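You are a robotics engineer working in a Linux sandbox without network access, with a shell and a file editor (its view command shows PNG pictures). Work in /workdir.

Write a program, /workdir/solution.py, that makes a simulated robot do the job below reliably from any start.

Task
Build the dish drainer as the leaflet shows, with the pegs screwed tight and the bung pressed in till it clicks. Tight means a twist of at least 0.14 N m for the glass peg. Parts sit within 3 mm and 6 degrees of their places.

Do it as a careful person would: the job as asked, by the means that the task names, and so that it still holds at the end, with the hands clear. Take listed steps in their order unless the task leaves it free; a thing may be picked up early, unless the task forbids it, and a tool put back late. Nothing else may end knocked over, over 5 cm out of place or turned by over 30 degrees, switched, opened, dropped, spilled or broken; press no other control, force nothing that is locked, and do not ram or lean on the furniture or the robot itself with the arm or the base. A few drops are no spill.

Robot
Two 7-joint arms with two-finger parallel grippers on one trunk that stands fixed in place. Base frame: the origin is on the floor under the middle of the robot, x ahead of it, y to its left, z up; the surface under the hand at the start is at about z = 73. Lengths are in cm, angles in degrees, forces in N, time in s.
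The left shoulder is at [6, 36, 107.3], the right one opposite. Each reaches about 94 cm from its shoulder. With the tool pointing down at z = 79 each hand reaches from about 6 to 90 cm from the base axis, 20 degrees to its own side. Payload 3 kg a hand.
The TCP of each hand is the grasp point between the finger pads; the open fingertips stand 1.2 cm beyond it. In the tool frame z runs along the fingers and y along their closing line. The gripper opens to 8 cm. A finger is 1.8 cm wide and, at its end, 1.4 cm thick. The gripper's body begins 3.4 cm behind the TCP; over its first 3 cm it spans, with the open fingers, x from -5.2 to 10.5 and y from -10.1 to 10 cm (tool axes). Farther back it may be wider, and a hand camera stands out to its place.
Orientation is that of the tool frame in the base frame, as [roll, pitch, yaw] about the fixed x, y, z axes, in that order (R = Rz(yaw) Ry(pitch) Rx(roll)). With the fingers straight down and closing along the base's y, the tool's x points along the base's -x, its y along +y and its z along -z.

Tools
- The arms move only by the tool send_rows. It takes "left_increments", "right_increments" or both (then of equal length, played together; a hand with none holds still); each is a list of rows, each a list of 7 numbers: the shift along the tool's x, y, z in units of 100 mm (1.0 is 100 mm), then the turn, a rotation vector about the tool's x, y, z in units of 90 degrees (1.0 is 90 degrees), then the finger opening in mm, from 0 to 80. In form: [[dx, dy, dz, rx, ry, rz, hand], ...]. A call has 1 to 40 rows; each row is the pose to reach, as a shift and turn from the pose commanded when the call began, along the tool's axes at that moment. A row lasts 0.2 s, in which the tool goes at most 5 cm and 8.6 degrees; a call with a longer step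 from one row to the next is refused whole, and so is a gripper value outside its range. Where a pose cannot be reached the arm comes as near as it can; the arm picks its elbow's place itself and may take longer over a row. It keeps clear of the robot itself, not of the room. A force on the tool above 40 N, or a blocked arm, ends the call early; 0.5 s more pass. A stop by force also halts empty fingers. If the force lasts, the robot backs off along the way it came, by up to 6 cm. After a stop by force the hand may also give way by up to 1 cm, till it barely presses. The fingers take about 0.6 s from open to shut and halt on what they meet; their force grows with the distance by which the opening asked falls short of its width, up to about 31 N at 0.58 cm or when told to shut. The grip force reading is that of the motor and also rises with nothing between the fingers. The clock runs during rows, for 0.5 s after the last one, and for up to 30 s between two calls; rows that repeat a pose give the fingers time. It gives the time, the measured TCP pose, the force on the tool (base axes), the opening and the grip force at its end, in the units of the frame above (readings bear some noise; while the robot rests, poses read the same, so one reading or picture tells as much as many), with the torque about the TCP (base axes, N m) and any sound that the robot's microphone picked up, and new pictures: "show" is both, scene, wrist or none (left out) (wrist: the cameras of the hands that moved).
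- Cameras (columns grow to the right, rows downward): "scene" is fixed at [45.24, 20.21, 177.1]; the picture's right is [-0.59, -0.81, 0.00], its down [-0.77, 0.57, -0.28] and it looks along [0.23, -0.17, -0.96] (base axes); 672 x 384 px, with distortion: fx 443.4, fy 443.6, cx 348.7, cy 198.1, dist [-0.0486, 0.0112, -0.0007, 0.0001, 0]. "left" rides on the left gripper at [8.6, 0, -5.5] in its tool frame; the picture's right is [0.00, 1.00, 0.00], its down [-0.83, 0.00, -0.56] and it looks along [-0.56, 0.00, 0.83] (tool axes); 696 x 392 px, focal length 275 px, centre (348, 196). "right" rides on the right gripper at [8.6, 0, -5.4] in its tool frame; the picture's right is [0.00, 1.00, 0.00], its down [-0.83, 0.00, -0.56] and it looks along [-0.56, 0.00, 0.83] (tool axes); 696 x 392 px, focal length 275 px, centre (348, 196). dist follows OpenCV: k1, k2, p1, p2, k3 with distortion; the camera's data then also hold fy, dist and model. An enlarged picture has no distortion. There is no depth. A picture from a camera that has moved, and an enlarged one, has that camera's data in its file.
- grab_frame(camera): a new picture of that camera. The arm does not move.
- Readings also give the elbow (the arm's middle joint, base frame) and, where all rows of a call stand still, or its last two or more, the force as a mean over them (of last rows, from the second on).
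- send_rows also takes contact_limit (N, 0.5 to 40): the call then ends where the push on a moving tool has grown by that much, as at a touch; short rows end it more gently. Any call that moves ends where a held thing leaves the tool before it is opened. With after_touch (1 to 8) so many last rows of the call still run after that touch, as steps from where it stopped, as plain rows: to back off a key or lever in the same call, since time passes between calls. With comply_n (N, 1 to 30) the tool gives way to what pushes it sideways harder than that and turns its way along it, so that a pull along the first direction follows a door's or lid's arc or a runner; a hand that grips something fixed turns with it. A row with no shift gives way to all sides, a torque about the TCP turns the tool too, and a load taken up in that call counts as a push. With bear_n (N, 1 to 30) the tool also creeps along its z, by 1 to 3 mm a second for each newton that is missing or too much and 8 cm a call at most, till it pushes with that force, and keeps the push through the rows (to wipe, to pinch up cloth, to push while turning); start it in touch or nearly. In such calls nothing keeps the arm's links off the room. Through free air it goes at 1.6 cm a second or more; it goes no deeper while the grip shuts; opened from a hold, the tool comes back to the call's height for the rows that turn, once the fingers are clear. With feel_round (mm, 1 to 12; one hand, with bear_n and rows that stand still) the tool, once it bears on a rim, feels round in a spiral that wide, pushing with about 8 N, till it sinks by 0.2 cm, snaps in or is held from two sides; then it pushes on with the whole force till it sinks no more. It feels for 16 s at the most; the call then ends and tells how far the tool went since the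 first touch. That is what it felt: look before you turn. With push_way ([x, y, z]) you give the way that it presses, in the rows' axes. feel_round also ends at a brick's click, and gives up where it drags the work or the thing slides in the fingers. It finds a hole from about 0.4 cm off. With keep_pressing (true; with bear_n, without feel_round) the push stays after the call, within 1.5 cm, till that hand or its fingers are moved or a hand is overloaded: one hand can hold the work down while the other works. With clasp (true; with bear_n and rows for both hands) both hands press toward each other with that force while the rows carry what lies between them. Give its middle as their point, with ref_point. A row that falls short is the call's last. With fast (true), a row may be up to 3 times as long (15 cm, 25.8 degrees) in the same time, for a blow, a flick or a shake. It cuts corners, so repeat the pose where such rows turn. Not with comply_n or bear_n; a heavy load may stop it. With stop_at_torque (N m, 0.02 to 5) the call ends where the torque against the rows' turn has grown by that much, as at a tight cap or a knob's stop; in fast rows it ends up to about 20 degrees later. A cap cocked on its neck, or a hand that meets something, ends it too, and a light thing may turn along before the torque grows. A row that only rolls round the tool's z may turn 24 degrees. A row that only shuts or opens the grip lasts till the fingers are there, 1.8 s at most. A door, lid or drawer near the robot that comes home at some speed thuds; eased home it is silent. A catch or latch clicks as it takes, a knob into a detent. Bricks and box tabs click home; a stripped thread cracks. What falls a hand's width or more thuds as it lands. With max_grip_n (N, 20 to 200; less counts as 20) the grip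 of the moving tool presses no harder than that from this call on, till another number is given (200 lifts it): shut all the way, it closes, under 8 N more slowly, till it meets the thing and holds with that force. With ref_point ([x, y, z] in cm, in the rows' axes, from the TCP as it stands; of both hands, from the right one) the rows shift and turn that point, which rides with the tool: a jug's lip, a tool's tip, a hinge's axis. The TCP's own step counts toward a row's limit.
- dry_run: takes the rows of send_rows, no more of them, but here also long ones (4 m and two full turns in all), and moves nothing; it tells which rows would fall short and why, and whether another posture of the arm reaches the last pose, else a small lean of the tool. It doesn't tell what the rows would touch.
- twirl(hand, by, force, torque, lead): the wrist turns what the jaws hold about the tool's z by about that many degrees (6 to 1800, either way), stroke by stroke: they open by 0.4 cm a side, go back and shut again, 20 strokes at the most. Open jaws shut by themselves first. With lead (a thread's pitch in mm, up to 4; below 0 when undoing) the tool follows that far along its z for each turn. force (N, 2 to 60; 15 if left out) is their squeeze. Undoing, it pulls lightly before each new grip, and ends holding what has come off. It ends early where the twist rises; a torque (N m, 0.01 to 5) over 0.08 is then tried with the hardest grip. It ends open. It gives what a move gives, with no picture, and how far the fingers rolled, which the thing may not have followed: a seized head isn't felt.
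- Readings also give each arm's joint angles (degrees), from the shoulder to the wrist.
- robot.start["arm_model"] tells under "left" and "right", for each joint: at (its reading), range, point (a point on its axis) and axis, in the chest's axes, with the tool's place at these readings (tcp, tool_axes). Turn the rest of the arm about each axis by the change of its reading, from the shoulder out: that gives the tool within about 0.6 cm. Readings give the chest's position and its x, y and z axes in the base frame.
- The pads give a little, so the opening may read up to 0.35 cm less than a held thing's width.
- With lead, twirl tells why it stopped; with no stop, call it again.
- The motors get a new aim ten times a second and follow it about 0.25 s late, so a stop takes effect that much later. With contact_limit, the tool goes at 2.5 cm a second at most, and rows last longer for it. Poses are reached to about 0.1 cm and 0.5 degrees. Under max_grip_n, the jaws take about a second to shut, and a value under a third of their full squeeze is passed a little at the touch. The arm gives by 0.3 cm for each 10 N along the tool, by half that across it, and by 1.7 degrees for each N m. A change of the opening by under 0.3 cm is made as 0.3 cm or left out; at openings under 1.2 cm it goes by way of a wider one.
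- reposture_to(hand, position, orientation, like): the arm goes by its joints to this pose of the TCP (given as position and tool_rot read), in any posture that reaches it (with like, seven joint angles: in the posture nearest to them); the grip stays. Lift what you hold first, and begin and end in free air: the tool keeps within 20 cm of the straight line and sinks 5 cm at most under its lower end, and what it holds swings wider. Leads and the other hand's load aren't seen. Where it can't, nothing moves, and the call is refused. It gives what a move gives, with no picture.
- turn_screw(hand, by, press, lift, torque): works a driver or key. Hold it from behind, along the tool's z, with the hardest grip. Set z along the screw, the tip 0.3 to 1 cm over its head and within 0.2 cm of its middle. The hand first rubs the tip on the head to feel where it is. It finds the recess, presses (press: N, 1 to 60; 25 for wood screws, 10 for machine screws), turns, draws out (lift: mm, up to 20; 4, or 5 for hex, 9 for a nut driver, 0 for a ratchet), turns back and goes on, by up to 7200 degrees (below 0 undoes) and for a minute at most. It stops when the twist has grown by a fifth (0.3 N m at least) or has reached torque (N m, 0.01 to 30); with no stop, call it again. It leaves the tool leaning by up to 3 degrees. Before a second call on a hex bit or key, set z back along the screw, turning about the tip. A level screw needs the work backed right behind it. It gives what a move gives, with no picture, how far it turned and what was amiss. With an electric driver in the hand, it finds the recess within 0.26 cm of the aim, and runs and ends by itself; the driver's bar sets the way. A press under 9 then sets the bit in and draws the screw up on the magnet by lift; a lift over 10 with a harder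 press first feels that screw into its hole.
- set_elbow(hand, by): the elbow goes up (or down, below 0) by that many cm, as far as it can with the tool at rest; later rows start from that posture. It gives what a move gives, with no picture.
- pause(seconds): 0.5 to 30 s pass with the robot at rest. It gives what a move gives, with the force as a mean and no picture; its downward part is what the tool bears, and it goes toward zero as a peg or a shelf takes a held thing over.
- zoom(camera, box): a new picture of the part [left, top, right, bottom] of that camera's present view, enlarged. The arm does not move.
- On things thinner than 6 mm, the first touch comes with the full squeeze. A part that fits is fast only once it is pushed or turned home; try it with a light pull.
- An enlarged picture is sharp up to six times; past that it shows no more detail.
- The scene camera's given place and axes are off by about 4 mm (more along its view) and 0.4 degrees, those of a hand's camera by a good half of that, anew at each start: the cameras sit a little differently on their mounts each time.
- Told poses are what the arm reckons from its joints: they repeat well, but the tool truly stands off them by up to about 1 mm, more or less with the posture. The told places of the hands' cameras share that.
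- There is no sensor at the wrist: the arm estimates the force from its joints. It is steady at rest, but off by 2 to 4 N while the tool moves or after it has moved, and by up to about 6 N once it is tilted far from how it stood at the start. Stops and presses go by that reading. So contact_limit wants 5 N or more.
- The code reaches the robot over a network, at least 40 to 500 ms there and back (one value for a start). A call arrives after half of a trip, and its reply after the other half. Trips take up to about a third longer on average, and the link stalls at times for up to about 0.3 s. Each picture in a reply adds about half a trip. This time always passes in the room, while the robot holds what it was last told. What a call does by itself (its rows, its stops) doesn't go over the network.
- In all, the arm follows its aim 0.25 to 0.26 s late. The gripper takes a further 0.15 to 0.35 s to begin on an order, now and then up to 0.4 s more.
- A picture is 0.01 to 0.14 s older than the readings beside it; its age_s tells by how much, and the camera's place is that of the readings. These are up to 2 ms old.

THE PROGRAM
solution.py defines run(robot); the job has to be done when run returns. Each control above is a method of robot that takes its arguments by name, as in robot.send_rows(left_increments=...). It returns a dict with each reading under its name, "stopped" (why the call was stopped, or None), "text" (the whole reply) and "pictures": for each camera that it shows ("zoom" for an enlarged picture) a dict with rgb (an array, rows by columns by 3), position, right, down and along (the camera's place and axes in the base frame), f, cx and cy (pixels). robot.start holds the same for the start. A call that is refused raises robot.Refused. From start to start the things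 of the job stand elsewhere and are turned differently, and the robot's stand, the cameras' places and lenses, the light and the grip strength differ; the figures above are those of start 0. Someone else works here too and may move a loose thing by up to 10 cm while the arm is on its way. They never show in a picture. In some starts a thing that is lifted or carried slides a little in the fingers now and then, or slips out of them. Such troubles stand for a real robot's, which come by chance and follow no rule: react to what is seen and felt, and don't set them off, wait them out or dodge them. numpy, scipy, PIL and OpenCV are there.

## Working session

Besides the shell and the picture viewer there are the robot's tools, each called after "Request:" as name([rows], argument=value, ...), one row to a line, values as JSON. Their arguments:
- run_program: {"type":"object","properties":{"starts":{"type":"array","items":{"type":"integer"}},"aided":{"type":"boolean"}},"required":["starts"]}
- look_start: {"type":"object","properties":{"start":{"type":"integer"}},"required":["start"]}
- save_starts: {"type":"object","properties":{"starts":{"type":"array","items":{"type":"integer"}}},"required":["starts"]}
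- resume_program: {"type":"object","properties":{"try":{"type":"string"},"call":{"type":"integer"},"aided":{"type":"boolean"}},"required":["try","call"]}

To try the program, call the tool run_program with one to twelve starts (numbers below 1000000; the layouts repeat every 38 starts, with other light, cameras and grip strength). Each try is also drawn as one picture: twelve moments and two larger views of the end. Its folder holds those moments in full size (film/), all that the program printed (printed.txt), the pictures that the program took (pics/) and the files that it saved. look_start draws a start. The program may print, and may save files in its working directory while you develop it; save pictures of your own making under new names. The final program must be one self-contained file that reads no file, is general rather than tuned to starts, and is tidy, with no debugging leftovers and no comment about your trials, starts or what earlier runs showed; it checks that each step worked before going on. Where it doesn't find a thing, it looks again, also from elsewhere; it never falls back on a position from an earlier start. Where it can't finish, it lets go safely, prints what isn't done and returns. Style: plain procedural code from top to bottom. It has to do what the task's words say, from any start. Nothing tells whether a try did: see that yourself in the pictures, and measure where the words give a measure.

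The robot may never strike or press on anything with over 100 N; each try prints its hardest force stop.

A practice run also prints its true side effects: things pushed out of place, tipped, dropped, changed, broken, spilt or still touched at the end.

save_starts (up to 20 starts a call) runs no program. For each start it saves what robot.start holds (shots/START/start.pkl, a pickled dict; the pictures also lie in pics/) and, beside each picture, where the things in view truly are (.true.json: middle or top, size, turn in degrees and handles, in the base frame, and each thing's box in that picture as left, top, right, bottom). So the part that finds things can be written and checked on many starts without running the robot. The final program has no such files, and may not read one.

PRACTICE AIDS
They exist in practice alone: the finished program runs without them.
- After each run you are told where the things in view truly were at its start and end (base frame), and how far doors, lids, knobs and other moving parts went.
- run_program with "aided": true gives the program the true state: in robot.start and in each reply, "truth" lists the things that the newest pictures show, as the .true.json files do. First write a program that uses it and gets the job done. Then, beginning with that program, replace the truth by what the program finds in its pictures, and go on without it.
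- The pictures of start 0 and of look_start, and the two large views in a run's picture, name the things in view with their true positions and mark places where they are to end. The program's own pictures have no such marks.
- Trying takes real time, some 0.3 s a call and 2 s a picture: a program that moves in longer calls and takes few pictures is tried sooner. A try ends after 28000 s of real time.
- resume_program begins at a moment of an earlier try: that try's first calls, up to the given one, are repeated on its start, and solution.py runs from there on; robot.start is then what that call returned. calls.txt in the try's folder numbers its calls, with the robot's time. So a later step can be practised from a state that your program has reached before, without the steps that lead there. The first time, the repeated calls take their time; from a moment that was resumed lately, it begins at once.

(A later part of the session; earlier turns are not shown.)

```bash
cd /workdir; cat src/30_motion.py src/35_room.py src/40_look.py
```

```text
# ---------------------------------------------------------------- moving

UPPER_ARM, FOREARM = 32.66, 39.28
# where a hand waits: ahead of the robot, aside of the board's middle, above it
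PARK = {"left": np.array([53, 48, 29]), "right": np.array([53, -43, 29])}


def side_of(hand):
    return 1 if hand == "left" else -1


def other(hand):
    return HANDS[hand == "left"]


def reading(hand, name):
    return np.array(S["reply"][hand + "_" + name])


def tool(hand):
    T = shift(*reading(hand, "position"))
    T[:3, :3] = Rotation.from_euler("xyz", reading(hand, "tool_rot"), degrees=True).as_matrix()
    return T


def facing(position, yaw=0, lean=0):
    """A tool pose; with lean above 0 the fingers point away from the camera's side."""
    return shift(*position) @ turn("z", yaw) @ turn("y", -lean) @ DOWN


def raised(T, by):
    return shift(0, 0, by) @ T


def posture(hand, T):
    """The arm, elbow up, at tool poses T: the wrist from the shoulder, the forearm's direction, the wrist's
    bend, and its roll from the middle of its range."""
    z = T[..., :3, 2]
    flange = T[..., :3, 3] - 20.7 * z - S["shoulder"][hand]
    forearm = flange
    for _ in range(3):
        outward = unit(forearm - z * np.sum(forearm * z, -1, keepdims=True))
        wrist = flange - 8.8 * outward
        span = np.linalg.norm(wrist, axis=-1)
        dip = np.arccos(np.clip((span ** 2 + FOREARM ** 2 - UPPER_ARM ** 2) / (2 * span * FOREARM), -1, 1))
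        slope = (np.arcsin(wrist[..., 2] / span) - dip - np.radians(12.1))[..., None]
        forearm = unit(wrist * (1, 1, 0)) * np.cos(slope) + UP * np.sin(slope)
    bend = np.degrees(np.arccos(np.clip(np.sum(forearm * z, -1), -1, 1)))
    bend *= np.sign(np.sum(outward * np.cross(np.cross(forearm, UP), z), -1))
    roll = np.degrees(np.arctan2(-np.sum(outward * T[..., :3, 1], -1), -np.sum(outward * T[..., :3, 0], -1)))
    return wrist, forearm, bend, wrap(roll + 45 * side_of(hand))


def strain(hand, T):
    """What it costs the arm to hold the tool at T; infinite where it can't."""
    wrist, _, bend, roll = posture(hand, T)
    span = np.linalg.norm(wrist, axis=-1)
    sideways = np.sum(T[..., :3, 2] * np.cross(UP, unit(wrist * (1, 1, 0))), -1)
    # the elbow swings out to the side from which the tool leans
    along = (span ** 2 + UPPER_ARM ** 2 - FOREARM ** 2) / (2 * span)
    swing = np.sqrt(np.maximum(UPPER_ARM ** 2 - along ** 2, 0)) * sideways
    elbow_y = S["shoulder"][hand][1] + (along * wrist[..., 1] - swing * wrist[..., 0]) / span
    cost = (np.maximum(span - 68, 0) ** 2 / 3 + np.maximum(30 - bend, 0) / 8 + np.abs(swing) / 10
            + np.abs(roll - 45 * side_of(hand)) / 200 + np.maximum(np.abs(roll) - 125, 0) / 15)
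    fine = (span < 71.2) & (span > 28) & (bend > 12) & (np.abs(roll) < 148)
    fine &= elbow_y > S["board"][1, 3] + WALL_Y + 15
    for back in (0, 20.7):  # it keeps off the other hand's waiting place
        fine &= side_of(hand) * (T[..., 1, 3] - back * T[..., 1, 2] - S["board"][1, 3] - PARK[other(hand)][1]) > 22
    return np.where(fine, cost, np.inf)


def lean_and_yaw(hand, T):
    """Splits a tool pose into its lean, as a rotation vector, and its yaw within the wrist's range."""
    lean = unit(np.cross(-UP, T[:3, 2])) * angle(-UP, T[:3, 2])
    yaw = heading((inv(nudge(np.r_[0, 0, 0, lean])) @ T @ DOWN)[:3, 0])
    about = heading(T[:3, 3] - S["shoulder"][hand]) + posture(hand, T)[3] - 45 * side_of(hand)
    return np.r_[T[:3, 3], lean, about + wrap(yaw - about)]


def line(hand, start, end, step=4.0, swing=7.0):
    """Evenly spaced tool poses after `start`, up to `end`."""
    a, b = lean_and_yaw(hand, start), lean_and_yaw(hand, end)
    d = b - a
    n = int(max(np.linalg.norm(d[:3]) / step, (np.linalg.norm(d[3:6]) + abs(d[6])) / swing)) + 1
    return [nudge(x[:6]) @ turn("z", x[6]) @ DOWN for x in a + np.arange(1, n + 1)[:, None] * d / n]


def send(hand, poses, opening=None, **options):
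    """Plays tool poses as rows. Returns whether the call ran to its end."""
    if opening is not None:
        S["opening"][hand] = opening
    start = tool(hand)
    while poses:
        rows = [as_six(inv(start) @ T) for T in poses[:40]]
        rows = list(itertools.takewhile(lambda x: np.linalg.norm(x[3:]) < 160, rows))
        increments = [list(x / (10, 10, 10, 90, 90, 90)) + [10 * S["opening"][hand]] for x in rows]
        S["reply"] = S["robot"].send_rows(**{hand + "_increments": increments}, **options)
        S["clicks"] += "heard: snap" in S["reply"]["text"]
        start, poses = poses[len(rows) - 1], poses[len(rows):]
        told(hand, len(rows), options, start)  # dbg
        if S["reply"]["stopped"]:
            return False
    return True


def move(hand, T, opening=None, step=4.0, **options):
    return send(hand, line(hand, tool(hand), T, step), opening, **options)


def grip(hand, opening):
    send(hand, [tool(hand)], opening)
    return float(reading(hand, "width"))


def ease(hand):
    """Takes the weight off what the hand presses on."""
    if not S["reply"]["stopped"]:
        move(hand, raised(tool(hand), 0.04 * max(reading(hand, "contact_force")[2] - 2, 0)))


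def push(hand, force, depth):
    """Goes straight down, by about that depth at the most, till it meets that force."""
    move(hand, raised(tool(hand), -depth - 0.05 * force - 0.2), step=0.12, contact_limit=force)
    ease(hand)


def tuck(hand):
    """Raises an elbow that has wandered out to one side."""
    left = np.cross(UP, unit(posture(hand, tool(hand))[0] * (1, 1, 0)))
    if abs((reading(hand, "elbow") - S["shoulder"][hand]) @ left) > 4:
        S["reply"] = S["robot"].set_elbow(hand=hand, by=20)
        told(hand, 0, "set_elbow", tool(hand))  # dbg


# ---------------------------------------------------------------- keeping clear of things

CELL, MAP_CORNER = 0.2, np.float32([10, -90])
HAND_BOXES = [  # body, clamp, camera (two), its stalk, flange; in the tool's frame
    ((-3.1, 3.1), (-10.1, 10.1), (-9.9, -3.4)), ((-5.3, -3.1), (-2.6, 2.6), (-9.9, -4.6)),
    ((7.0, 9.7), (-2.0, 2.0), (-8.5, -5.0)), ((9.7, 10.6), (-2.0, 2.0), (-8.5, -5.7)),
    ((3.1, 7.0), (-1.0, 1.0), (-9.0, -6.0)), ((-5.3, 5.3), (-5.3, 5.3), (-20.0, -10.0))]


def skin(box, gap):
    """Points on the faces of a box, but for its rear one."""
    points = block(*[np.linspace(a, b, int(abs(b - a) / gap) + 2) for a, b in box])
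    return points[np.any(points == points.max(0), axis=1) | np.any((points == points.min(0))[:, :2], axis=1)]


HAND_SKIN = np.vstack([skin(box, 0.9) for box in HAND_BOXES[:-1]] + [skin(HAND_BOXES[-1], 1.8)])
JOINT_SKIN = lathe((0, -7), (2, -6.7), (4, -5.7), (5.5, -4.3), (7, 0))[::2]


def hand_points(opening):
    roots = [skin(((-1, 1), (side * (opening / 2 + a), side * (opening / 2 + b)), z), 0.7) for side in (-1, 1)
             for a, b, z in ((0.8, 2.2, (-2.0, -0.6)), (1.2, 3.0, (-3.4, -2.0)))]
    ends = [skin(((-0.9, 0.9), (side * opening / 2, side * (opening / 2 + 1.4)), (-0.6, 1.2)), 0.7) for side in (-1, 1)]
    return np.vstack([HAND_SKIN] + roots + ends)


def filling(kind):
    """Points all through a part, its corners among them."""
    chance = np.random.default_rng(0)
    points = [corners_of(kind)]
    for corners, _ in KIT[kind]["pieces"]:
        a, b = corners[chance.integers(len(corners), size=(2, 600 // len(KIT[kind]["pieces"])))]
        points.append(a + chance.random((len(a), 1)) * (b - a))
    return np.vstack(points)


def relief(pieces, grow=0):
    """A map of heights: the table, the board and the base's floor, and these convex pieces."""
    heights = np.full((600, 900), S["board"][2, 3] - BOARD_THICKNESS, np.float32)
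    pieces = [carry(S["board"], BOARD), carry(S["base"], TRAY)] + pieces
    for piece in sorted(pieces, key=lambda corners: corners[:, 2].max()):
        cells = ((piece[:, :2] - MAP_CORNER) / CELL)[:, ::-1].astype(np.float32)
        cv2.fillConvexPoly(heights, np.round(cv2.convexHull(cells)).astype(np.int32), float(piece[:, 2].max()))
    return cv2.dilate(heights, np.ones((2 * grow + 1,) * 2, np.uint8))


def standing(*without):
    """The parts whose places are known, but for these and those in a hand."""
    return [part for part in S["parts"] if part["pose"] is not None
            and not any(part is gone for gone in without + tuple(S["held"].values()))]


def silhouettes(*without):
    return [piece for part in standing(*without) for piece in pieces_of(part)]


def surroundings(*without, grow=1):
    fixed = [carry(S["base"], piece) for piece in ON_BASE] + [carry(S["board"], piece) for piece in ON_BOARD]
    loose = [carry(part["pose"], piece) for part in standing(*without)
             for piece in KIT[part["kind"]].get("shell") or [corners for corners, _ in KIT[part["kind"]]["pieces"]]]
    return relief(fixed + loose, grow)


def level_at(heights, points):
    cells = (np.float32(points[..., :2]) - MAP_CORNER) / np.float32(CELL) + np.float32(0.5)
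    return np.take(heights, cells[..., 0].astype(np.int32) * heights.shape[1] + cells[..., 1].astype(np.int32),
                   mode="clip")


def headroom(heights, points):
    return np.min(points[..., 2] - level_at(heights, points), -1)


def room(hand, T, points, heights):
    """For each tool pose of T, how far the wrist and these points of the tool's frame are above things."""
    wrist, forearm = posture(hand, T)[:2]
    arm = np.concatenate([(S["shoulder"][hand] + wrist - back * forearm)[:, None] + JOINT_SKIN for back in (0, 12)], 1)
    points = np.float32(np.c_[points, np.ones(len(points))].T)
    free = [headroom(heights, (np.float32(T[k:k + 50, :3]) @ points).transpose(0, 2, 1)) for k in range(0, len(T), 50)]
    return np.minimum(headroom(heights, arm), np.concatenate(free))


def travel(hand, target, opening=None, margin=1.5):
    """Goes to the target: up, across and down where something stands in the way."""
    tuck(hand)
    start, part = tool(hand), S["held"].get(hand)
    points = hand_points(max(S["opening"][hand], opening or 0))
    if part:
        points = np.vstack([points, carry(part["in_hand"], filling(part["kind"]))])
    way = np.array([start] + line(hand, start, target, 1.0, 4.0))
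    short = margin - room(hand, way, points, surroundings(grow=4))
    stops = [target]
    if short.max() > 0:
        level = min(np.max((way[:, 2, 3] + short)[short > 0]), S["board"][2, 3] + 32)
        stops = [raised(T, max(level - T[2, 3], 0)) for T in (start, target)] + stops
    poses = []
    for a, b in zip([start] + stops, stops):
        if not np.allclose(a, b):
            poses += line(hand, a, b, *((4.5, 8.0) if part else (7.0, 16.0)))
            poses.append(b)
    return send(hand, poses, opening, **({} if part else {"fast": True}))


def park(hand):
    place = PARK[hand] + S["board"][:3, 3] * (0, 1, 1)
    if np.linalg.norm(tool(hand)[:3, 3] - place) > 3:
        travel(hand, facing(place))


def bring_in(hand, target, opening=None):
    """Travels with one hand, once the other is out of the way."""
    park(other(hand))
    return travel(hand, target, opening)


# ---------------------------------------------------------------- looking

def snap(hand, box=(0, 0, 696, 392)):
    picture = S["robot"].zoom(camera=hand, box=[int(round(b)) for b in box])["pictures"]["zoom"]
    view = make_view(hand, picture, float(reading(hand, "width")))
    keep(view)  # dbg
    return view


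def look(hand, points, most=4.0):
    """A picture that is enlarged, by `most` at the most, to show these points."""
    size = np.array([696, 392])
    whole = {"hand": hand, "tool": tool(hand), "f": S["focal"][hand], "centre": size / 2}
    pixels = np.clip(project(whole, points), 0, size)
    low, high = pixels.min(0), pixels.max(0)
    half = size / 2 * np.clip(np.max((high - low + 30) / size), 1 / most, 1)
    middle = np.clip((low + high) / 2, half, size - half)
    return snap(hand, np.r_[middle - half, middle + half])


def viewpoint(hand, target, distance, yaw=0, lean=0):
    """The tool pose at which the camera has the target in the middle of its picture."""
    T = facing((0, 0, 0), yaw, lean)
    return shift(*(target - carry(T @ S["mount"][hand], (0, 0, distance)))) @ T


def find_base(view):
    """The base's pose, or None: where a white rim of its size has the blue-grey board all round it."""
    chance = np.random.default_rng(0)
    hidden = hidden_mask(view) > 0
    board, white = mask_of(view, "board"), mask_of(view, "white")
    contrast = np.where(hidden, 0, board - white).astype(np.float32)
    along = np.linspace(0, 1, 8)[:, None, None]
    corners = block((-1, 1), (-1, 1), (1,))[[0, 1, 3, 2]]
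    ring = (corners + along * (np.roll(corners, 1, 0) - corners)).reshape(-1, 3)
    points = np.vstack([ring * (10.7, 17.2, 1.2), ring * (8.7, 15.2, 1.2), ring * (4, 10, 1.2)])
    weights = np.repeat([1, -0.7, -0.3], len(ring)) / len(ring)
    x = np.zeros((1, 6))
    for scale in 0.5 ** np.arange(6):
        x = np.repeat(x, 6000 // len(x), 0)
        x[:, [0, 1, 5]] += chance.uniform(-1, 1, (len(x), 3)) * scale * np.array([14, 14, 25])
        T = S["base"] @ poses_of(UPRIGHT, x)
        pixels = np.clip(project(view, points @ T[:, :3, :3].transpose(0, 2, 1) + T[:, None, :3, 3]), -9, 999)
        x = x[np.argsort(-sample(contrast, pixels) @ weights)[:20]]
    if not S["mapped"]:
        S["board"] = S["base"] @ nudge(x[0])
    T, quality = fit(BASE, S["base"] @ nudge(x[0]), [view], [2, 2, 0.5, 0, 0, 3], 1.2)
    note("find base q%.2f" % quality, as_six(T))  # dbg
    return T if quality > 0.5 else None


def pad_edges(view):
    """The edges of the black finger pads, whose places are known: (points, normals, material) in groups."""
    groups = []
    for side in (-1, 1):
        def at(x, y, z):
            return np.array([[x, side * (view["width"] / 2 + y), z]])
        for start, end, inside in ((at(0.865, 0.94, -0.3), at(0.865, 0.94, 0.7), at(0.865, 0.5, 0)),
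                                   (at(-0.7, 0.8, -0.577), at(0.7, 0.8, -0.577), at(0, 0.5, -0.577)),
                                   (at(0.865, 0.35, 0.964), at(0.865, 0.85, 0.964), at(0.865, 0.5, 0)),
                                   (at(-0.852, 0.35, -0.556), at(-0.852, 0.75, -0.556), at(0, 0.5, -0.577))):
            points, normals = walk(view, view["tool"], start, end, project(view, carry(view["tool"], inside[0])), 5)
            pixels = project(view, carry(view["tool"], points))
            keep = np.all((pixels > 5) & (pixels < np.array(view["rgb"].shape[1::-1]) - 6), axis=1)
            if keep.any():
                groups.append((points[keep], normals[keep], "dark"))
    return groups


def rough_shift(hand, pad_views):
    """The shift of the camera from its told place at which the pads' edges are darker inside than outside."""
    S["mount"][hand] = S["told_mount"][hand]
    shifts = block(*[np.linspace(-most, most, 31) for most in (0.9, 0.9, 1.5)])
    score = -2 * np.sum(shifts ** 2, 1)
    for view in pad_views:
        level = np.log(cv2.GaussianBlur(view["rgb"].sum(2), (0, 0), 2) + 9)
        for points, normals, _ in pad_edges(view):
            pixels = project(view, carry(inv(S["mount"][hand]), points[::3]) - shifts[:, None], np.eye(4))
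            inner, outer = (sample(level, pixels + way * normals[::3], np.nan) for way in (-6, 6))
            score += np.nansum(np.clip((outer - inner) / 0.3, -0.5, 1), 1)
    return shifts[np.argmax(score)]


def calibrate(hand, base_views, pad_views):
    """Finds where the hand's camera truly sits, and the base's pose, from the base's outline and the pads."""
    told, guess = S["told_mount"][hand], S["base"]
    spread = np.r_[[0.5] * 3, [0.4] * 3, 1, 1, 1, 0.03, 0.03, 2, [0.04] * 6 * len(base_views)]
    x = np.r_[rough_shift(hand, pad_views), np.zeros(len(spread) - 3)]

    def base_in(k, x):
        wobble = base_views[k]["tool"] @ nudge(x[12 + 6 * k:18 + 6 * k]) @ inv(base_views[k]["tool"])
        return wobble @ guess @ nudge(x[6:12])

    def errors(x):
        mount = told @ nudge(x[:6])
        return np.concatenate(
            [misses(v, p, base_in(k, x), v["tool"] @ mount) for k, (v, p) in enumerate(zip(base_views, on_base))]
            + [0.5 * misses(v, p, v["tool"], v["tool"] @ mount) for v, p in zip(pad_views, on_pads)])

    for reach in (20, 16, 10, 6, 4, 4, 3, 3):
        S["mount"][hand] = told @ nudge(x[:6])
        on_base = [match(v, outline(v, BASE, base_in(k, x), hidden_mask(v)), base_in(k, x), reach)
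                   for k, v in enumerate(base_views)]
        on_pads = [match(v, pad_edges(v), v["tool"], min(reach + 1, 10)) for v in pad_views]
        x = solve(errors, x, spread, 0.4 * reach)
    S["mount"][hand] = told @ nudge(x[:6])
    note("calibrated", hand, x[:6], "base", as_six(guess @ nudge(x[6:12])), np.mean(np.abs(errors(x)) < 1))  # dbg
    return guess @ nudge(x[6:12]), np.mean(np.abs(errors(x)) < 1)


def learn_camera(hand):
    side = side_of(hand)
    base_views, pad_views = [], []
    for yaw, lean, offset, distance in ((25, 8, 8, 25), (0, 0, 4, 27), (-35, -5, 6, 27)):
        target = carry(S["base"], (0, side * offset, BOSS_TOP))
        bring_in(hand, viewpoint(hand, target, distance, side * yaw, lean), 8.0)
        base_views.append(snap(hand, (80, 45, 616, 347)))
        if yaw == 0:
            pad_views += [snap(hand, (150, 235, 330, 345)), snap(hand, (366, 235, 546, 345))]
    grip(hand, 4.0)
    pad_views.append(snap(hand, (218, 220, 478, 366)))
    return calibrate(hand, base_views, pad_views)


def wake(robot):
    """Takes in the start's readings."""
    S.update(robot=robot, reply=robot.start, opening={}, shoulder={}, told_mount={},
             mount={}, white={}, focal={}, held={}, parts=[], grips={}, clicks=0, mapped=False)
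    chest = np.array(robot.start["chest axes"]).T
    for hand in HANDS:
        picture = robot.start["pictures"][hand]
        S["opening"][hand] = 8.0
        S["shoulder"][hand] = robot.start["chest position"] + chest @ robot.start["arm_model"][hand]["point"][0]
        S["mount"][hand] = S["told_mount"][hand] = inv(tool(hand)) @ camera_pose(picture)
        S["white"][hand], S["focal"][hand] = white_level(picture["rgb"]), picture["f"]
```

```bash
cd /workdir; cat src/45_find.py src/50_plan.py
```

```text
# ---------------------------------------------------------------- finding the parts

def specks(kind, count=70):
    """Points spread through the part, many of them near its ends, in groups of one material that each must show."""
    chance = np.random.default_rng(0)
    pieces = KIT[kind]["pieces"]
    sizes = np.array([np.linalg.norm(np.ptp(corners, axis=0)) for corners, _ in pieces])
    groups = {}
    for (corners, material), size in zip(pieces, sizes):
        n = int(round(count * size / sizes.sum()))
        a, b = corners[chance.integers(len(corners), size=(2, n))]
        points = a + chance.beta(0.4, 0.4, (n, 1)) * (b - a)
        if kind == "rail":  # or a pose that bridges two rails would seem as good
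            points[n // 3:, 0] = np.linspace(-10, 10, n - n // 3)
        points += (corners.mean(0) - points) * np.minimum(0.2 / np.ptp(corners, axis=0), 0.5)
        if kind == "hoop":
            a, b = corners.reshape(2, -1, 3).mean(1)
            points = a + (np.arange(n)[:, None] + 0.5) / n * (b - a)
        limb = int(corners[:, 0].mean() / 5)
        groups.setdefault((material, limb), []).append(points - middle_of(kind))
    return [(np.vstack(points), material) for (material, _), points in groups.items()]


def evidence(view, material, others):
    """For each pixel, from -1 to 1, whether it speaks against or for the material; nan where it can't tell."""
    hidden = hidden_mask(view) > 0
    if material == "pale":  # it shows against the board, not against the table or the base
        like, against = mask_of(view, "white"), 1
        board, base = carry(S["board"], BOARD * (0.97, 0.99, 0)), carry(S["base"], BASE["pieces"][0][0])
        hidden |= (like > 0.3) & (paint(view, [board]) <= paint(view, [base], 2))
    else:
        like = mask_of(view, material)
        against = 0.15 + 0.85 * np.maximum(mask_of(view, "board"), mask_of(view, "white"))
    like = np.clip(1.5 * like, 0, 1)
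    image = (like - against * (1 - like)) * (1 - paint(view, others, 1))
    return np.where(hidden, np.nan, image).astype(np.float32)


def poses_of(rest, x):
    """Poses from rows of: the middle's place, a lean about x and y, a yaw."""
    T = np.tile(np.eye(4), (len(x), 1, 1))
    lean = Rotation.from_rotvec(x[:, 3:6] * (1, 1, 0), degrees=True)
    T[:, :3, :3] = (lean * Rotation.from_rotvec(x[:, 3:6] * (0, 0, 1), degrees=True)).as_matrix() @ rest[:3, :3]
    T[:, :3, 3] = x[:, :3]
    return T


def agreement(groups, T, views, images, stands=True):
    """How well the pictures bear out each of the poses T, from -1 to 1."""
    shares = []
    for points, material in groups:
        world = points @ T[:, :3, :3].transpose(0, 2, 1) + T[:, None, :3, 3]
        values = np.hstack([sample(image[material], np.clip(project(view, world), -9, 999), np.nan)
                            for view, image in zip(views, images)])
        if stands:
            values[np.hstack([behind_stand(view, world) for view in views])] = np.nan
        seen = np.isfinite(values).sum(1)
        weight = np.maximum(seen + 0.25 * (values.shape[1] - seen), len(points) * min(len(views), 1.5))
        shares.append(np.nansum(values, 1) / weight)
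    return (np.mean(shares, 0) + np.min(shares, 0)) / 2


def widened(image, pixels):
    """The evidence spread out, so that a guess which is off by some pixels still finds support."""
    kernel = cv2.getStructuringElement(cv2.MORPH_ELLIPSE, (2 * pixels + 1,) * 2)
    spread = cv2.dilate(cv2.GaussianBlur(np.nan_to_num(image), (0, 0), pixels / 4), kernel)
    return cv2.GaussianBlur(spread, (0, 0), pixels / 2) + 0 * image


def on_table(points):
    """Whether these points lie low over the table, and not on the leaflet."""
    x, y, z = carry(inv(S["board"]), points).T
    return (np.abs(y) < TABLE[:, 1].max()) & ((x < 19) | (np.abs(y) > 22)) & (z < 12)


def varied(x):
    """The rows of poses without those that are much like an earlier one."""
    return x[np.sort(np.unique(np.round(x[:, [0, 1, 2, 5]] / (1.5, 1.5, 1.5, 20)), axis=0, return_index=True)[1])]


def search(kind, views, others, near):
    """Poses, best first, at which the part's colours fill the places where the views would show it.

    They lie within near[2] of the point near[:2]."""
    chance = np.random.default_rng(len(others))
    groups, ground, found = specks(kind), relief([]), []
    images = [{m: evidence(view, m, others) for m in {m for _, m in groups}} for view in views]
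    scales = [view["f"] / np.linalg.norm(eye(view)[:3, 3] - (*near[:2], S["board"][2, 3])) for view in views]
    blurred = [{m: widened(e, int(0.4 * scale) + 1) for m, e in image.items()} for image, scale in zip(images, scales)]
    for rest in KIT[kind]["rests"]:
        height = carry(resting(kind, rest, 0, 0, 0), middle_of(kind))[2]

        def merit(x, maps):
            gap = x[:, 2] - height - level_at(ground, x)
            return (agreement(groups, poses_of(rest, x), views, maps, maps is images and kind in SLOTS)
                    - 0.003 * np.hypot(x[:, 3], x[:, 4]) - 0.03 * np.abs(gap) - np.maximum(-gap - 1, 0))

        def improve(x, maps, steps):
            for size in steps:
                moves = chance.normal(size=(len(x), 24, 6)) * size * np.array([0.6, 0.6, 0.4, 4, 4, 8])
                moves *= chance.random(moves.shape) < 0.6
                moves[:, 0] = 0
                tried = x[:, None] + moves
                x = tried[np.arange(len(x)), merit(tried.reshape(-1, 6), maps).reshape(len(x), -1).argmax(1)]
            return x[np.argsort(-merit(x, maps))]

        guesses = [np.zeros((0, 6))]
        for (view, image), (points, material) in itertools.product(zip(views, images), groups):
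            pixels = np.argwhere(np.nan_to_num(image[material]) > 0.6)[:, ::-1]
            if len(pixels) > 5:
                x = np.zeros((20000, 6))
                x[:, 5] = chance.uniform(-180, 180, len(x))
                x[::3, 5] = heading(S["board"][:3, 0]) + 90 * np.round(x[::3, 5] / 90)
                propped = np.arange(len(x)) % 2
                x[:, 3:5] = propped[:, None] * chance.normal(0, 12, (len(x), 2))
                above = height + propped * chance.uniform(0, 3, len(x))
                arm = np.einsum("nij,nj->ni", poses_of(rest, x)[:, :3, :3], chance.choice(points, len(x)))
                pixels = chance.choice(pixels, len(x))
                for _ in range(2):
                    x[:, :3] = on_level(view, pixels, (level_at(ground, x) + above + arm[:, 2])[:, None]) - arm
                guesses.append(x)
        x = np.vstack(guesses)
        x = x[on_table(x[:, :3]) & (np.linalg.norm(x[:, :2] - near[:2], axis=1) < near[2])]
        if len(x):
            x = chance.permutation(x)[:20000]
            x = improve(varied(x[np.argsort(-merit(x, blurred))])[:100], blurred, (1.5, 1.2, 1, 1, 0.7, 0.5))
            x = varied(x)[:24]
            for slot in SLOTS.get(kind, []) if rest is UPRIGHT else []:
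                guess = as_six(S["board"] @ slot @ shift(*middle_of(kind)))
                if np.linalg.norm(guess[:2] - near[:2]) < near[2]:
                    x = np.vstack([x, guess])
            x = improve(x, images, 0.8 ** np.arange(12))
            chosen = []
            for value, pose in zip(merit(x, images), poses_of(rest, x) @ shift(*-middle_of(kind))):
                if len(chosen) < 3 and all(apart(kind, pose, taken) > 0.8 for _, taken in chosen):
                    chosen.append((value, pose))
            found += chosen
    return sorted(found, key=lambda pair: -pair[0])


def twins_of(kind):
    return np.array([turn("z", 360 * k / KIT[kind]["twins"]) for k in range(KIT[kind]["twins"])])


def apart(kind, A, B):
    """How far, at the most, a point of the part lies from its like, between two poses."""
    corners = corners_of(kind)
    if KIT[kind]["twins"] > 2:
        corners = corners * (0, 0, 1)
    return min(np.linalg.norm(carry(A, corners) - carry(B @ twin, corners), axis=1).max()
               for twin in twins_of(kind)[:2])


def levelled(kind, pose):
    """The nearest pose, with the same middle, in which the part would rest on a level top."""
    up = pose[2, :3]
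    if KIT[kind]["twins"] > 2 and abs(up[2]) < 0.7:
        up = unit(up * (1, 1, 0))
    else:
        up = np.sign(up) * (np.abs(up) == np.abs(up).max())
    up, middle = pose[:3, :3] @ up, carry(pose, middle_of(kind))
    return shift(*middle) @ turn(unit(np.cross(up, UP)), angle(up, UP)) @ shift(*-middle) @ pose


def refit(kind, pose, views, play=0.6, others=()):
    """Fits a part that stands or lies somewhere: level, unless a tilt suits the views clearly better."""
    pivot = shift(*carry(pose, middle_of(kind)))
    level = levelled(kind, pose)
    for _ in range(2):
        gap = headroom(relief([]), carry(level, corners_of(kind)))
        down = abs(gap) < 0.4 and (kind, round(level[2, 2])) != ("hoop", 1)
        spread = (1, 1, 0.2 * (not down), 0, 0, 10)
        level, quality = fit(KIT[kind], raised(level, -gap * down), views, spread, play, pivot, others)
        if down:
            break
    if quality < 0.9:
        tilted, better = fit(KIT[kind], pose, views, (1, 1, 0.3, 6, 6, 10), play, pivot, others)
        if better > quality + 0.1:
            return tilted, better
    return level, quality


def marks_seen(kind, pose, views):
    """From -1 to 1, whether the holes that this pose would show are there."""
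    shape = {"pieces": [], "rims": KIT[kind].get("rims", ())}
    found = []
    for view in views:
        near = max(1.5, 0.08 * view["f"] / np.linalg.norm(eye(view)[:3, 3] - pose[:3, 3]))
        pairs = match(view, outline(view, shape, pose, hidden_mask(view)), pose, round(2 * near))
        found += list(np.abs(misses(view, pairs, pose)) < near)
    return (2 * sum(found) - len(found)) / max(len(found), 30 * len(views))


def find(kind, views, known, near):
    """The pose of one more part of this kind in the views, or None."""
    others = [piece for part in known for piece in pieces_of(part)]
    colours = {material for _, material in KIT[kind]["pieces"]}
    alike = [piece for part in known if KIT[part["kind"]]["pieces"][0][1] in colours for piece in pieces_of(part)]
    ground, judged = relief([]), [(0.9, 0, None)]

    def judge(value, guess):
        pose, quality = refit(kind, guess, views, 0.6, others if kind != "hoop" else [])
        gap = headroom(ground, carry(pose, corners_of(kind)))
        total = value + quality + 0.5 * marks_seen(kind, pose, views) - 0.3 * min(abs(gap), 1)
        note("   guess", kind, "%.2f %.2f %.2f" % (value, quality, total), carry(pose, middle_of(kind)), pose[:3, 2]) if S.get("verbose") else 0  # dbg
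        centre = carry(pose, middle_of(kind))
        if quality > 0.35 and on_table(centre) and all(np.linalg.norm(centre_of(p) - centre) > 1 for p in known):
            judged.append((total, value, pose))

    guesses = search(kind, views, alike, near)
    for value, guess in guesses:
        if value > max(0.25, guesses[0][0] - 0.2):
            judge(value, guess)
    merit, value, best = max(judged, key=lambda entry: entry[0])
    if kind == "rail" and best is not None:  # its four long sides differ only in their holes
        for roll in (90, 180, 270):
            judge(value, best @ shift(0, 0, 1) @ turn("x", roll) @ shift(0, 0, -1))
        merit, value, best = max(judged, key=lambda entry: entry[0])
    note("find", kind, "%.2f" % merit, *((carry(best, middle_of(kind)), best[:3, 2], "yaw %.1f" % heading(best[:3, 0])) if best is not None else ()))  # dbg
    return best


def look_around(target, distance, span, hand=None):
    """Views of a place, `span` to each side, from up to three directions."""
    hand = hand or min(HANDS, key=lambda h: np.linalg.norm(target - S["shoulder"][h]))
    heights, views = surroundings(grow=4), []
    for yaws in ((-80, -55, -30), (0,), (80, 55, 30)):
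        for yaw, lean, farther in itertools.product(yaws, (0, 15, 30), (0, 7)):
            T = viewpoint(hand, target, distance + farther, yaw, lean)
            if strain(hand, T) < 3 and room(hand, T[None], hand_points(8), heights)[0] > 1.5:
                bring_in(hand, T, 8.0)
                views.append(look(hand, target + block((-span, span), (-span, span), (0,))))
                break
    return views


def survey(hand, place):
    """Looks over a part of the table and notes the parts whose places aren't known."""
    target = carry(S["board"], place)
    views = look_around(target, 38, 30, hand)
    for kind in KIT:
        for part in S["parts"]:
            if views and part["kind"] == kind and part["pose"] is None:
                part["pose"] = find(kind, views, standing(), (target[0], target[1], 30))
                if part["pose"] is None:
                    break
                part["seen"], part["sure"] = centre_of(part), False


def inspect(part):
    """Looks closely, from several sides, where the part was last seen. Returns whether it is there."""
    part["pose"], target = None, part["seen"]
    size = np.linalg.norm(np.ptp(corners_of(part["kind"]), axis=0)) / 2
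    views = look_around(target, 20 + size / 2, size + 3)
    if views:
        part["pose"] = find(part["kind"], views, standing(), (target[0], target[1], size + 4))
    if part["pose"] is not None:
        part["seen"], part["sure"] = centre_of(part), True
    return part["pose"] is not None


def locate(part):
    """Looks for a part, first round its last place and then all over the table."""
    places = [(x, y, 0) for x in (0, -24) for y in (-30, 0, 30)] + [(20, -40, 0), (20, 40, 0)]
    if part["seen"] is not None:
        last = carry(inv(S["board"]), part["seen"]) * (1, 1, 0)
        places = [last] + sorted(places, key=lambda place: np.linalg.norm(place - last))
    for place in places:
        part["pose"] = None
        survey(None, place)
        if part["pose"] is not None and inspect(part):
            return True
    return False


# ---------------------------------------------------------------- choosing hands and grips

BACK = shift(0, 0, -3.0)  # the last stretch, along the fingers


def grips_of(kind):
    """The tool poses, in the part's frame, at which the hand's body keeps clear of it; their spans and costs.

    A span is the part's width, the fingers' opening, and how much deeper they go if nothing stops them."""
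    if kind not in S["grips"]:
        grips, points = [], filling(kind)
        flips = (0,) if KIT[kind]["twins"] > 2 else (0, 180)
        for point, closing, width, opening, widest, on_pad, cost in HOLDS[kind]:
            for slant, flip, (x, z) in itertools.product(np.arange(-172.5, 181, 7.5), flips, on_pad):
                if abs(slant) <= widest:
                    G = facing((0, 0, 0), flip + 90 * (closing == "x"), slant) @ shift(-x, 0, -z)
                    G = shift(*point) @ turn("x", 90 * (closing == "z")) @ G
                    q = carry(inv(G), points)
                    if not any(np.any((q[:, 0] > xs[0] - 0.3) & (q[:, 0] < xs[1] + 0.3) & (np.abs(q[:, 1]) < ys[1] + 0.3)
                                      & (q[:, 2] < zs[1] + 0.4)) for xs, ys, zs in HAND_BOXES):
                        span = (width, opening, 0.35 * (on_pad is TIP))
                        grips.append((G, span, cost + min(abs(slant), 60) / 25 + 2 * np.hypot(x, z - 0.3)))
        S["grips"][kind] = [np.array(column) for column in zip(*grips)]
    return S["grips"][kind]


def access(kind, pose, heights):
    """For each hand and grip, the cost of holding the part at this pose, and the best tool pose for it."""
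    grips, spans, _ = grips_of(kind)
    tools = (pose @ twins_of(kind))[None] @ grips[:, None]
    costs = np.full((2,) + tools.shape[:2], np.inf)
    for h, hand in enumerate(HANDS):
        steep = (tools[..., 2, 2] < -0.45) & (np.abs(tools[..., 2, 1]) < 0.5)
        T = tools[steep]
        costs[h][steep] = (strain(hand, T) + 0.3 * np.minimum(strain(hand, raised(T @ BACK, 6)), 10)
                           + (np.arccos(np.clip(-T[:, 2, 2], -1, 1)) / 0.6) ** 2)
        for opening in set(spans[:, 1]):
            pick = np.isfinite(costs[h]) & (spans[:, 1:2] == opening)
            if pick.any():
                free = np.minimum(*[room(hand, T, hand_points(opening), heights)
                                    for T in (tools[pick], tools[pick] @ BACK)])
                costs[h][pick] += np.where(free < 0.08, np.inf, 3 * np.maximum(0.5 - free, 0))
    best = costs.argmin(2)
    return costs.min(2), tools[np.arange(len(grips)), best]


def lay_bys(part, heights):
    """Free poses in which the part can be set down between two grips."""
    kind = part["kind"]
    rests = {"rail": KIT["rail"]["rests"][:1 if part["pose"][2, 2] > 0.7 else 4],  # to roll it, it is stood on end
             "peg": KIT["peg"]["rests"][:1 if part["pose"][2, 2] > 0.7 else 2], "holder": KIT["holder"]["rests"][:3],
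             "bung": [turn("y", tilt) for tilt in (0, 10, 90, 105)]}.get(kind, [])  # a tilted bung settles by itself
    spots = [(-21, -8), (-21, 8)] + [(-20, y) for y in (0, -16, 16)] + [(-28, y) for y in (-8, 8)]
    wide = cv2.dilate(heights, np.ones((13, 13), np.uint8))
    poses = []
    if kind == "divider" and abs(part["pose"][2, 2]) < 0.7:  # with its top over the board's edge it can be taken aslant
        flat = [S["board"] @ resting(kind, turn("y", -90) @ turn("z", 90), -11.6, y, 0) for y in (-20, -27, 30, 35)]
        return [T for T in flat if headroom(heights, carry(T, filling(kind))) > -0.05]
    for rest in rests:
        upright = rest[2, 2] > 0.999
        for yaw in range(0, 360, 45) if not upright else (0,) if KIT[kind]["twins"] > 2 else (0, 60, 90, 120):
            level = S["board"][2, 3] - BOARD_THICKNESS
            here = [resting(kind, turn("z", yaw) @ rest, *carry(S["board"], (x, y, 0))[:2], level) for x, y in spots]
            poses += [T for T in here if level_at(wide, carry(T, filling(kind))).max() < level + 0.05][:7 if upright else 2]
    return poses


def route(part, goal, heights, detours=True):
    """The first leg of the best way to bring the part to the goal (None: to any lay-by), or None if there is none.

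    A leg has the hand, the part's width, the tool poses at which it is taken and left, and the whole way's cost."""
    kind = part["kind"]
    grips, spans, grip_costs = grips_of(kind)
    skews = sorted(range(-40, 41, 10), key=abs) if kind == "bung" else (0,)  # so small a part can be taken askew
    for skew in skews:
        pose = shift(*centre_of(part)) @ turn("z", skew) @ shift(*-centre_of(part)) @ part["pose"]
        places = [pose] + ([] if goal is None else [goal])
        options = [access(kind, pose, heights) for pose in places]
        if np.isfinite(options[0][0]).any():
            break
    else:
        return None
    if goal is not None:  # a peg is turned by the wrist, a hoop is set in by its bar
        unfit = {"peg": np.abs(grips[:, 2, 2]) < 0.999,
                 "hoop": (np.abs(grips[:, 1, 1]) < 0.999) & (goal[2, 2] > 0.7)}.get(kind, False)
        options[1] = (options[1][0] + np.where(unfit, np.inf, grip_costs), options[1][1])
    if goal is None or (detours and (skew or np.min(options[0][0] + options[1][0] + grip_costs) > 5)):
        places += lay_bys(part, heights)
        options += [access(kind, pose, heights) for pose in places[len(options):]]
    costs = np.array([cost + 3 * (k > 1 and 0.1 < abs(places[k][2, 2]) < 0.99) for k, (cost, _) in enumerate(options)])
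    legs = np.array([np.min(cost + costs + grip_costs, axis=(1, 2)) for cost in costs]) + 4
    if skew and goal is not None:
        legs[0, 1] = np.inf
    to_go = np.where(np.arange(len(places)) == 1, 0, np.inf) if goal is not None else np.zeros(len(places))
    for _ in range(3):
        to_go = np.minimum(to_go, np.min(legs + to_go, axis=1))
    if len(places) < 2 or not np.isfinite(legs[0, 1:] + to_go[1:]).any():
        return None
    k = 1 + np.argmin(legs[0, 1:] + to_go[1:])
    h, g = np.unravel_index(np.argmin(costs[0] + costs[k] + grip_costs), costs[0].shape)
    return {"hand": HANDS[h], "grip": grips[g], "span": spans[g] + (0.007 * abs(skew), 0, 0),
            "take": options[0][1][h, g], "leave": options[k][1][h, g],
            "last": goal is not None and k == 1, "cost": legs[0, k] + to_go[k]}
```

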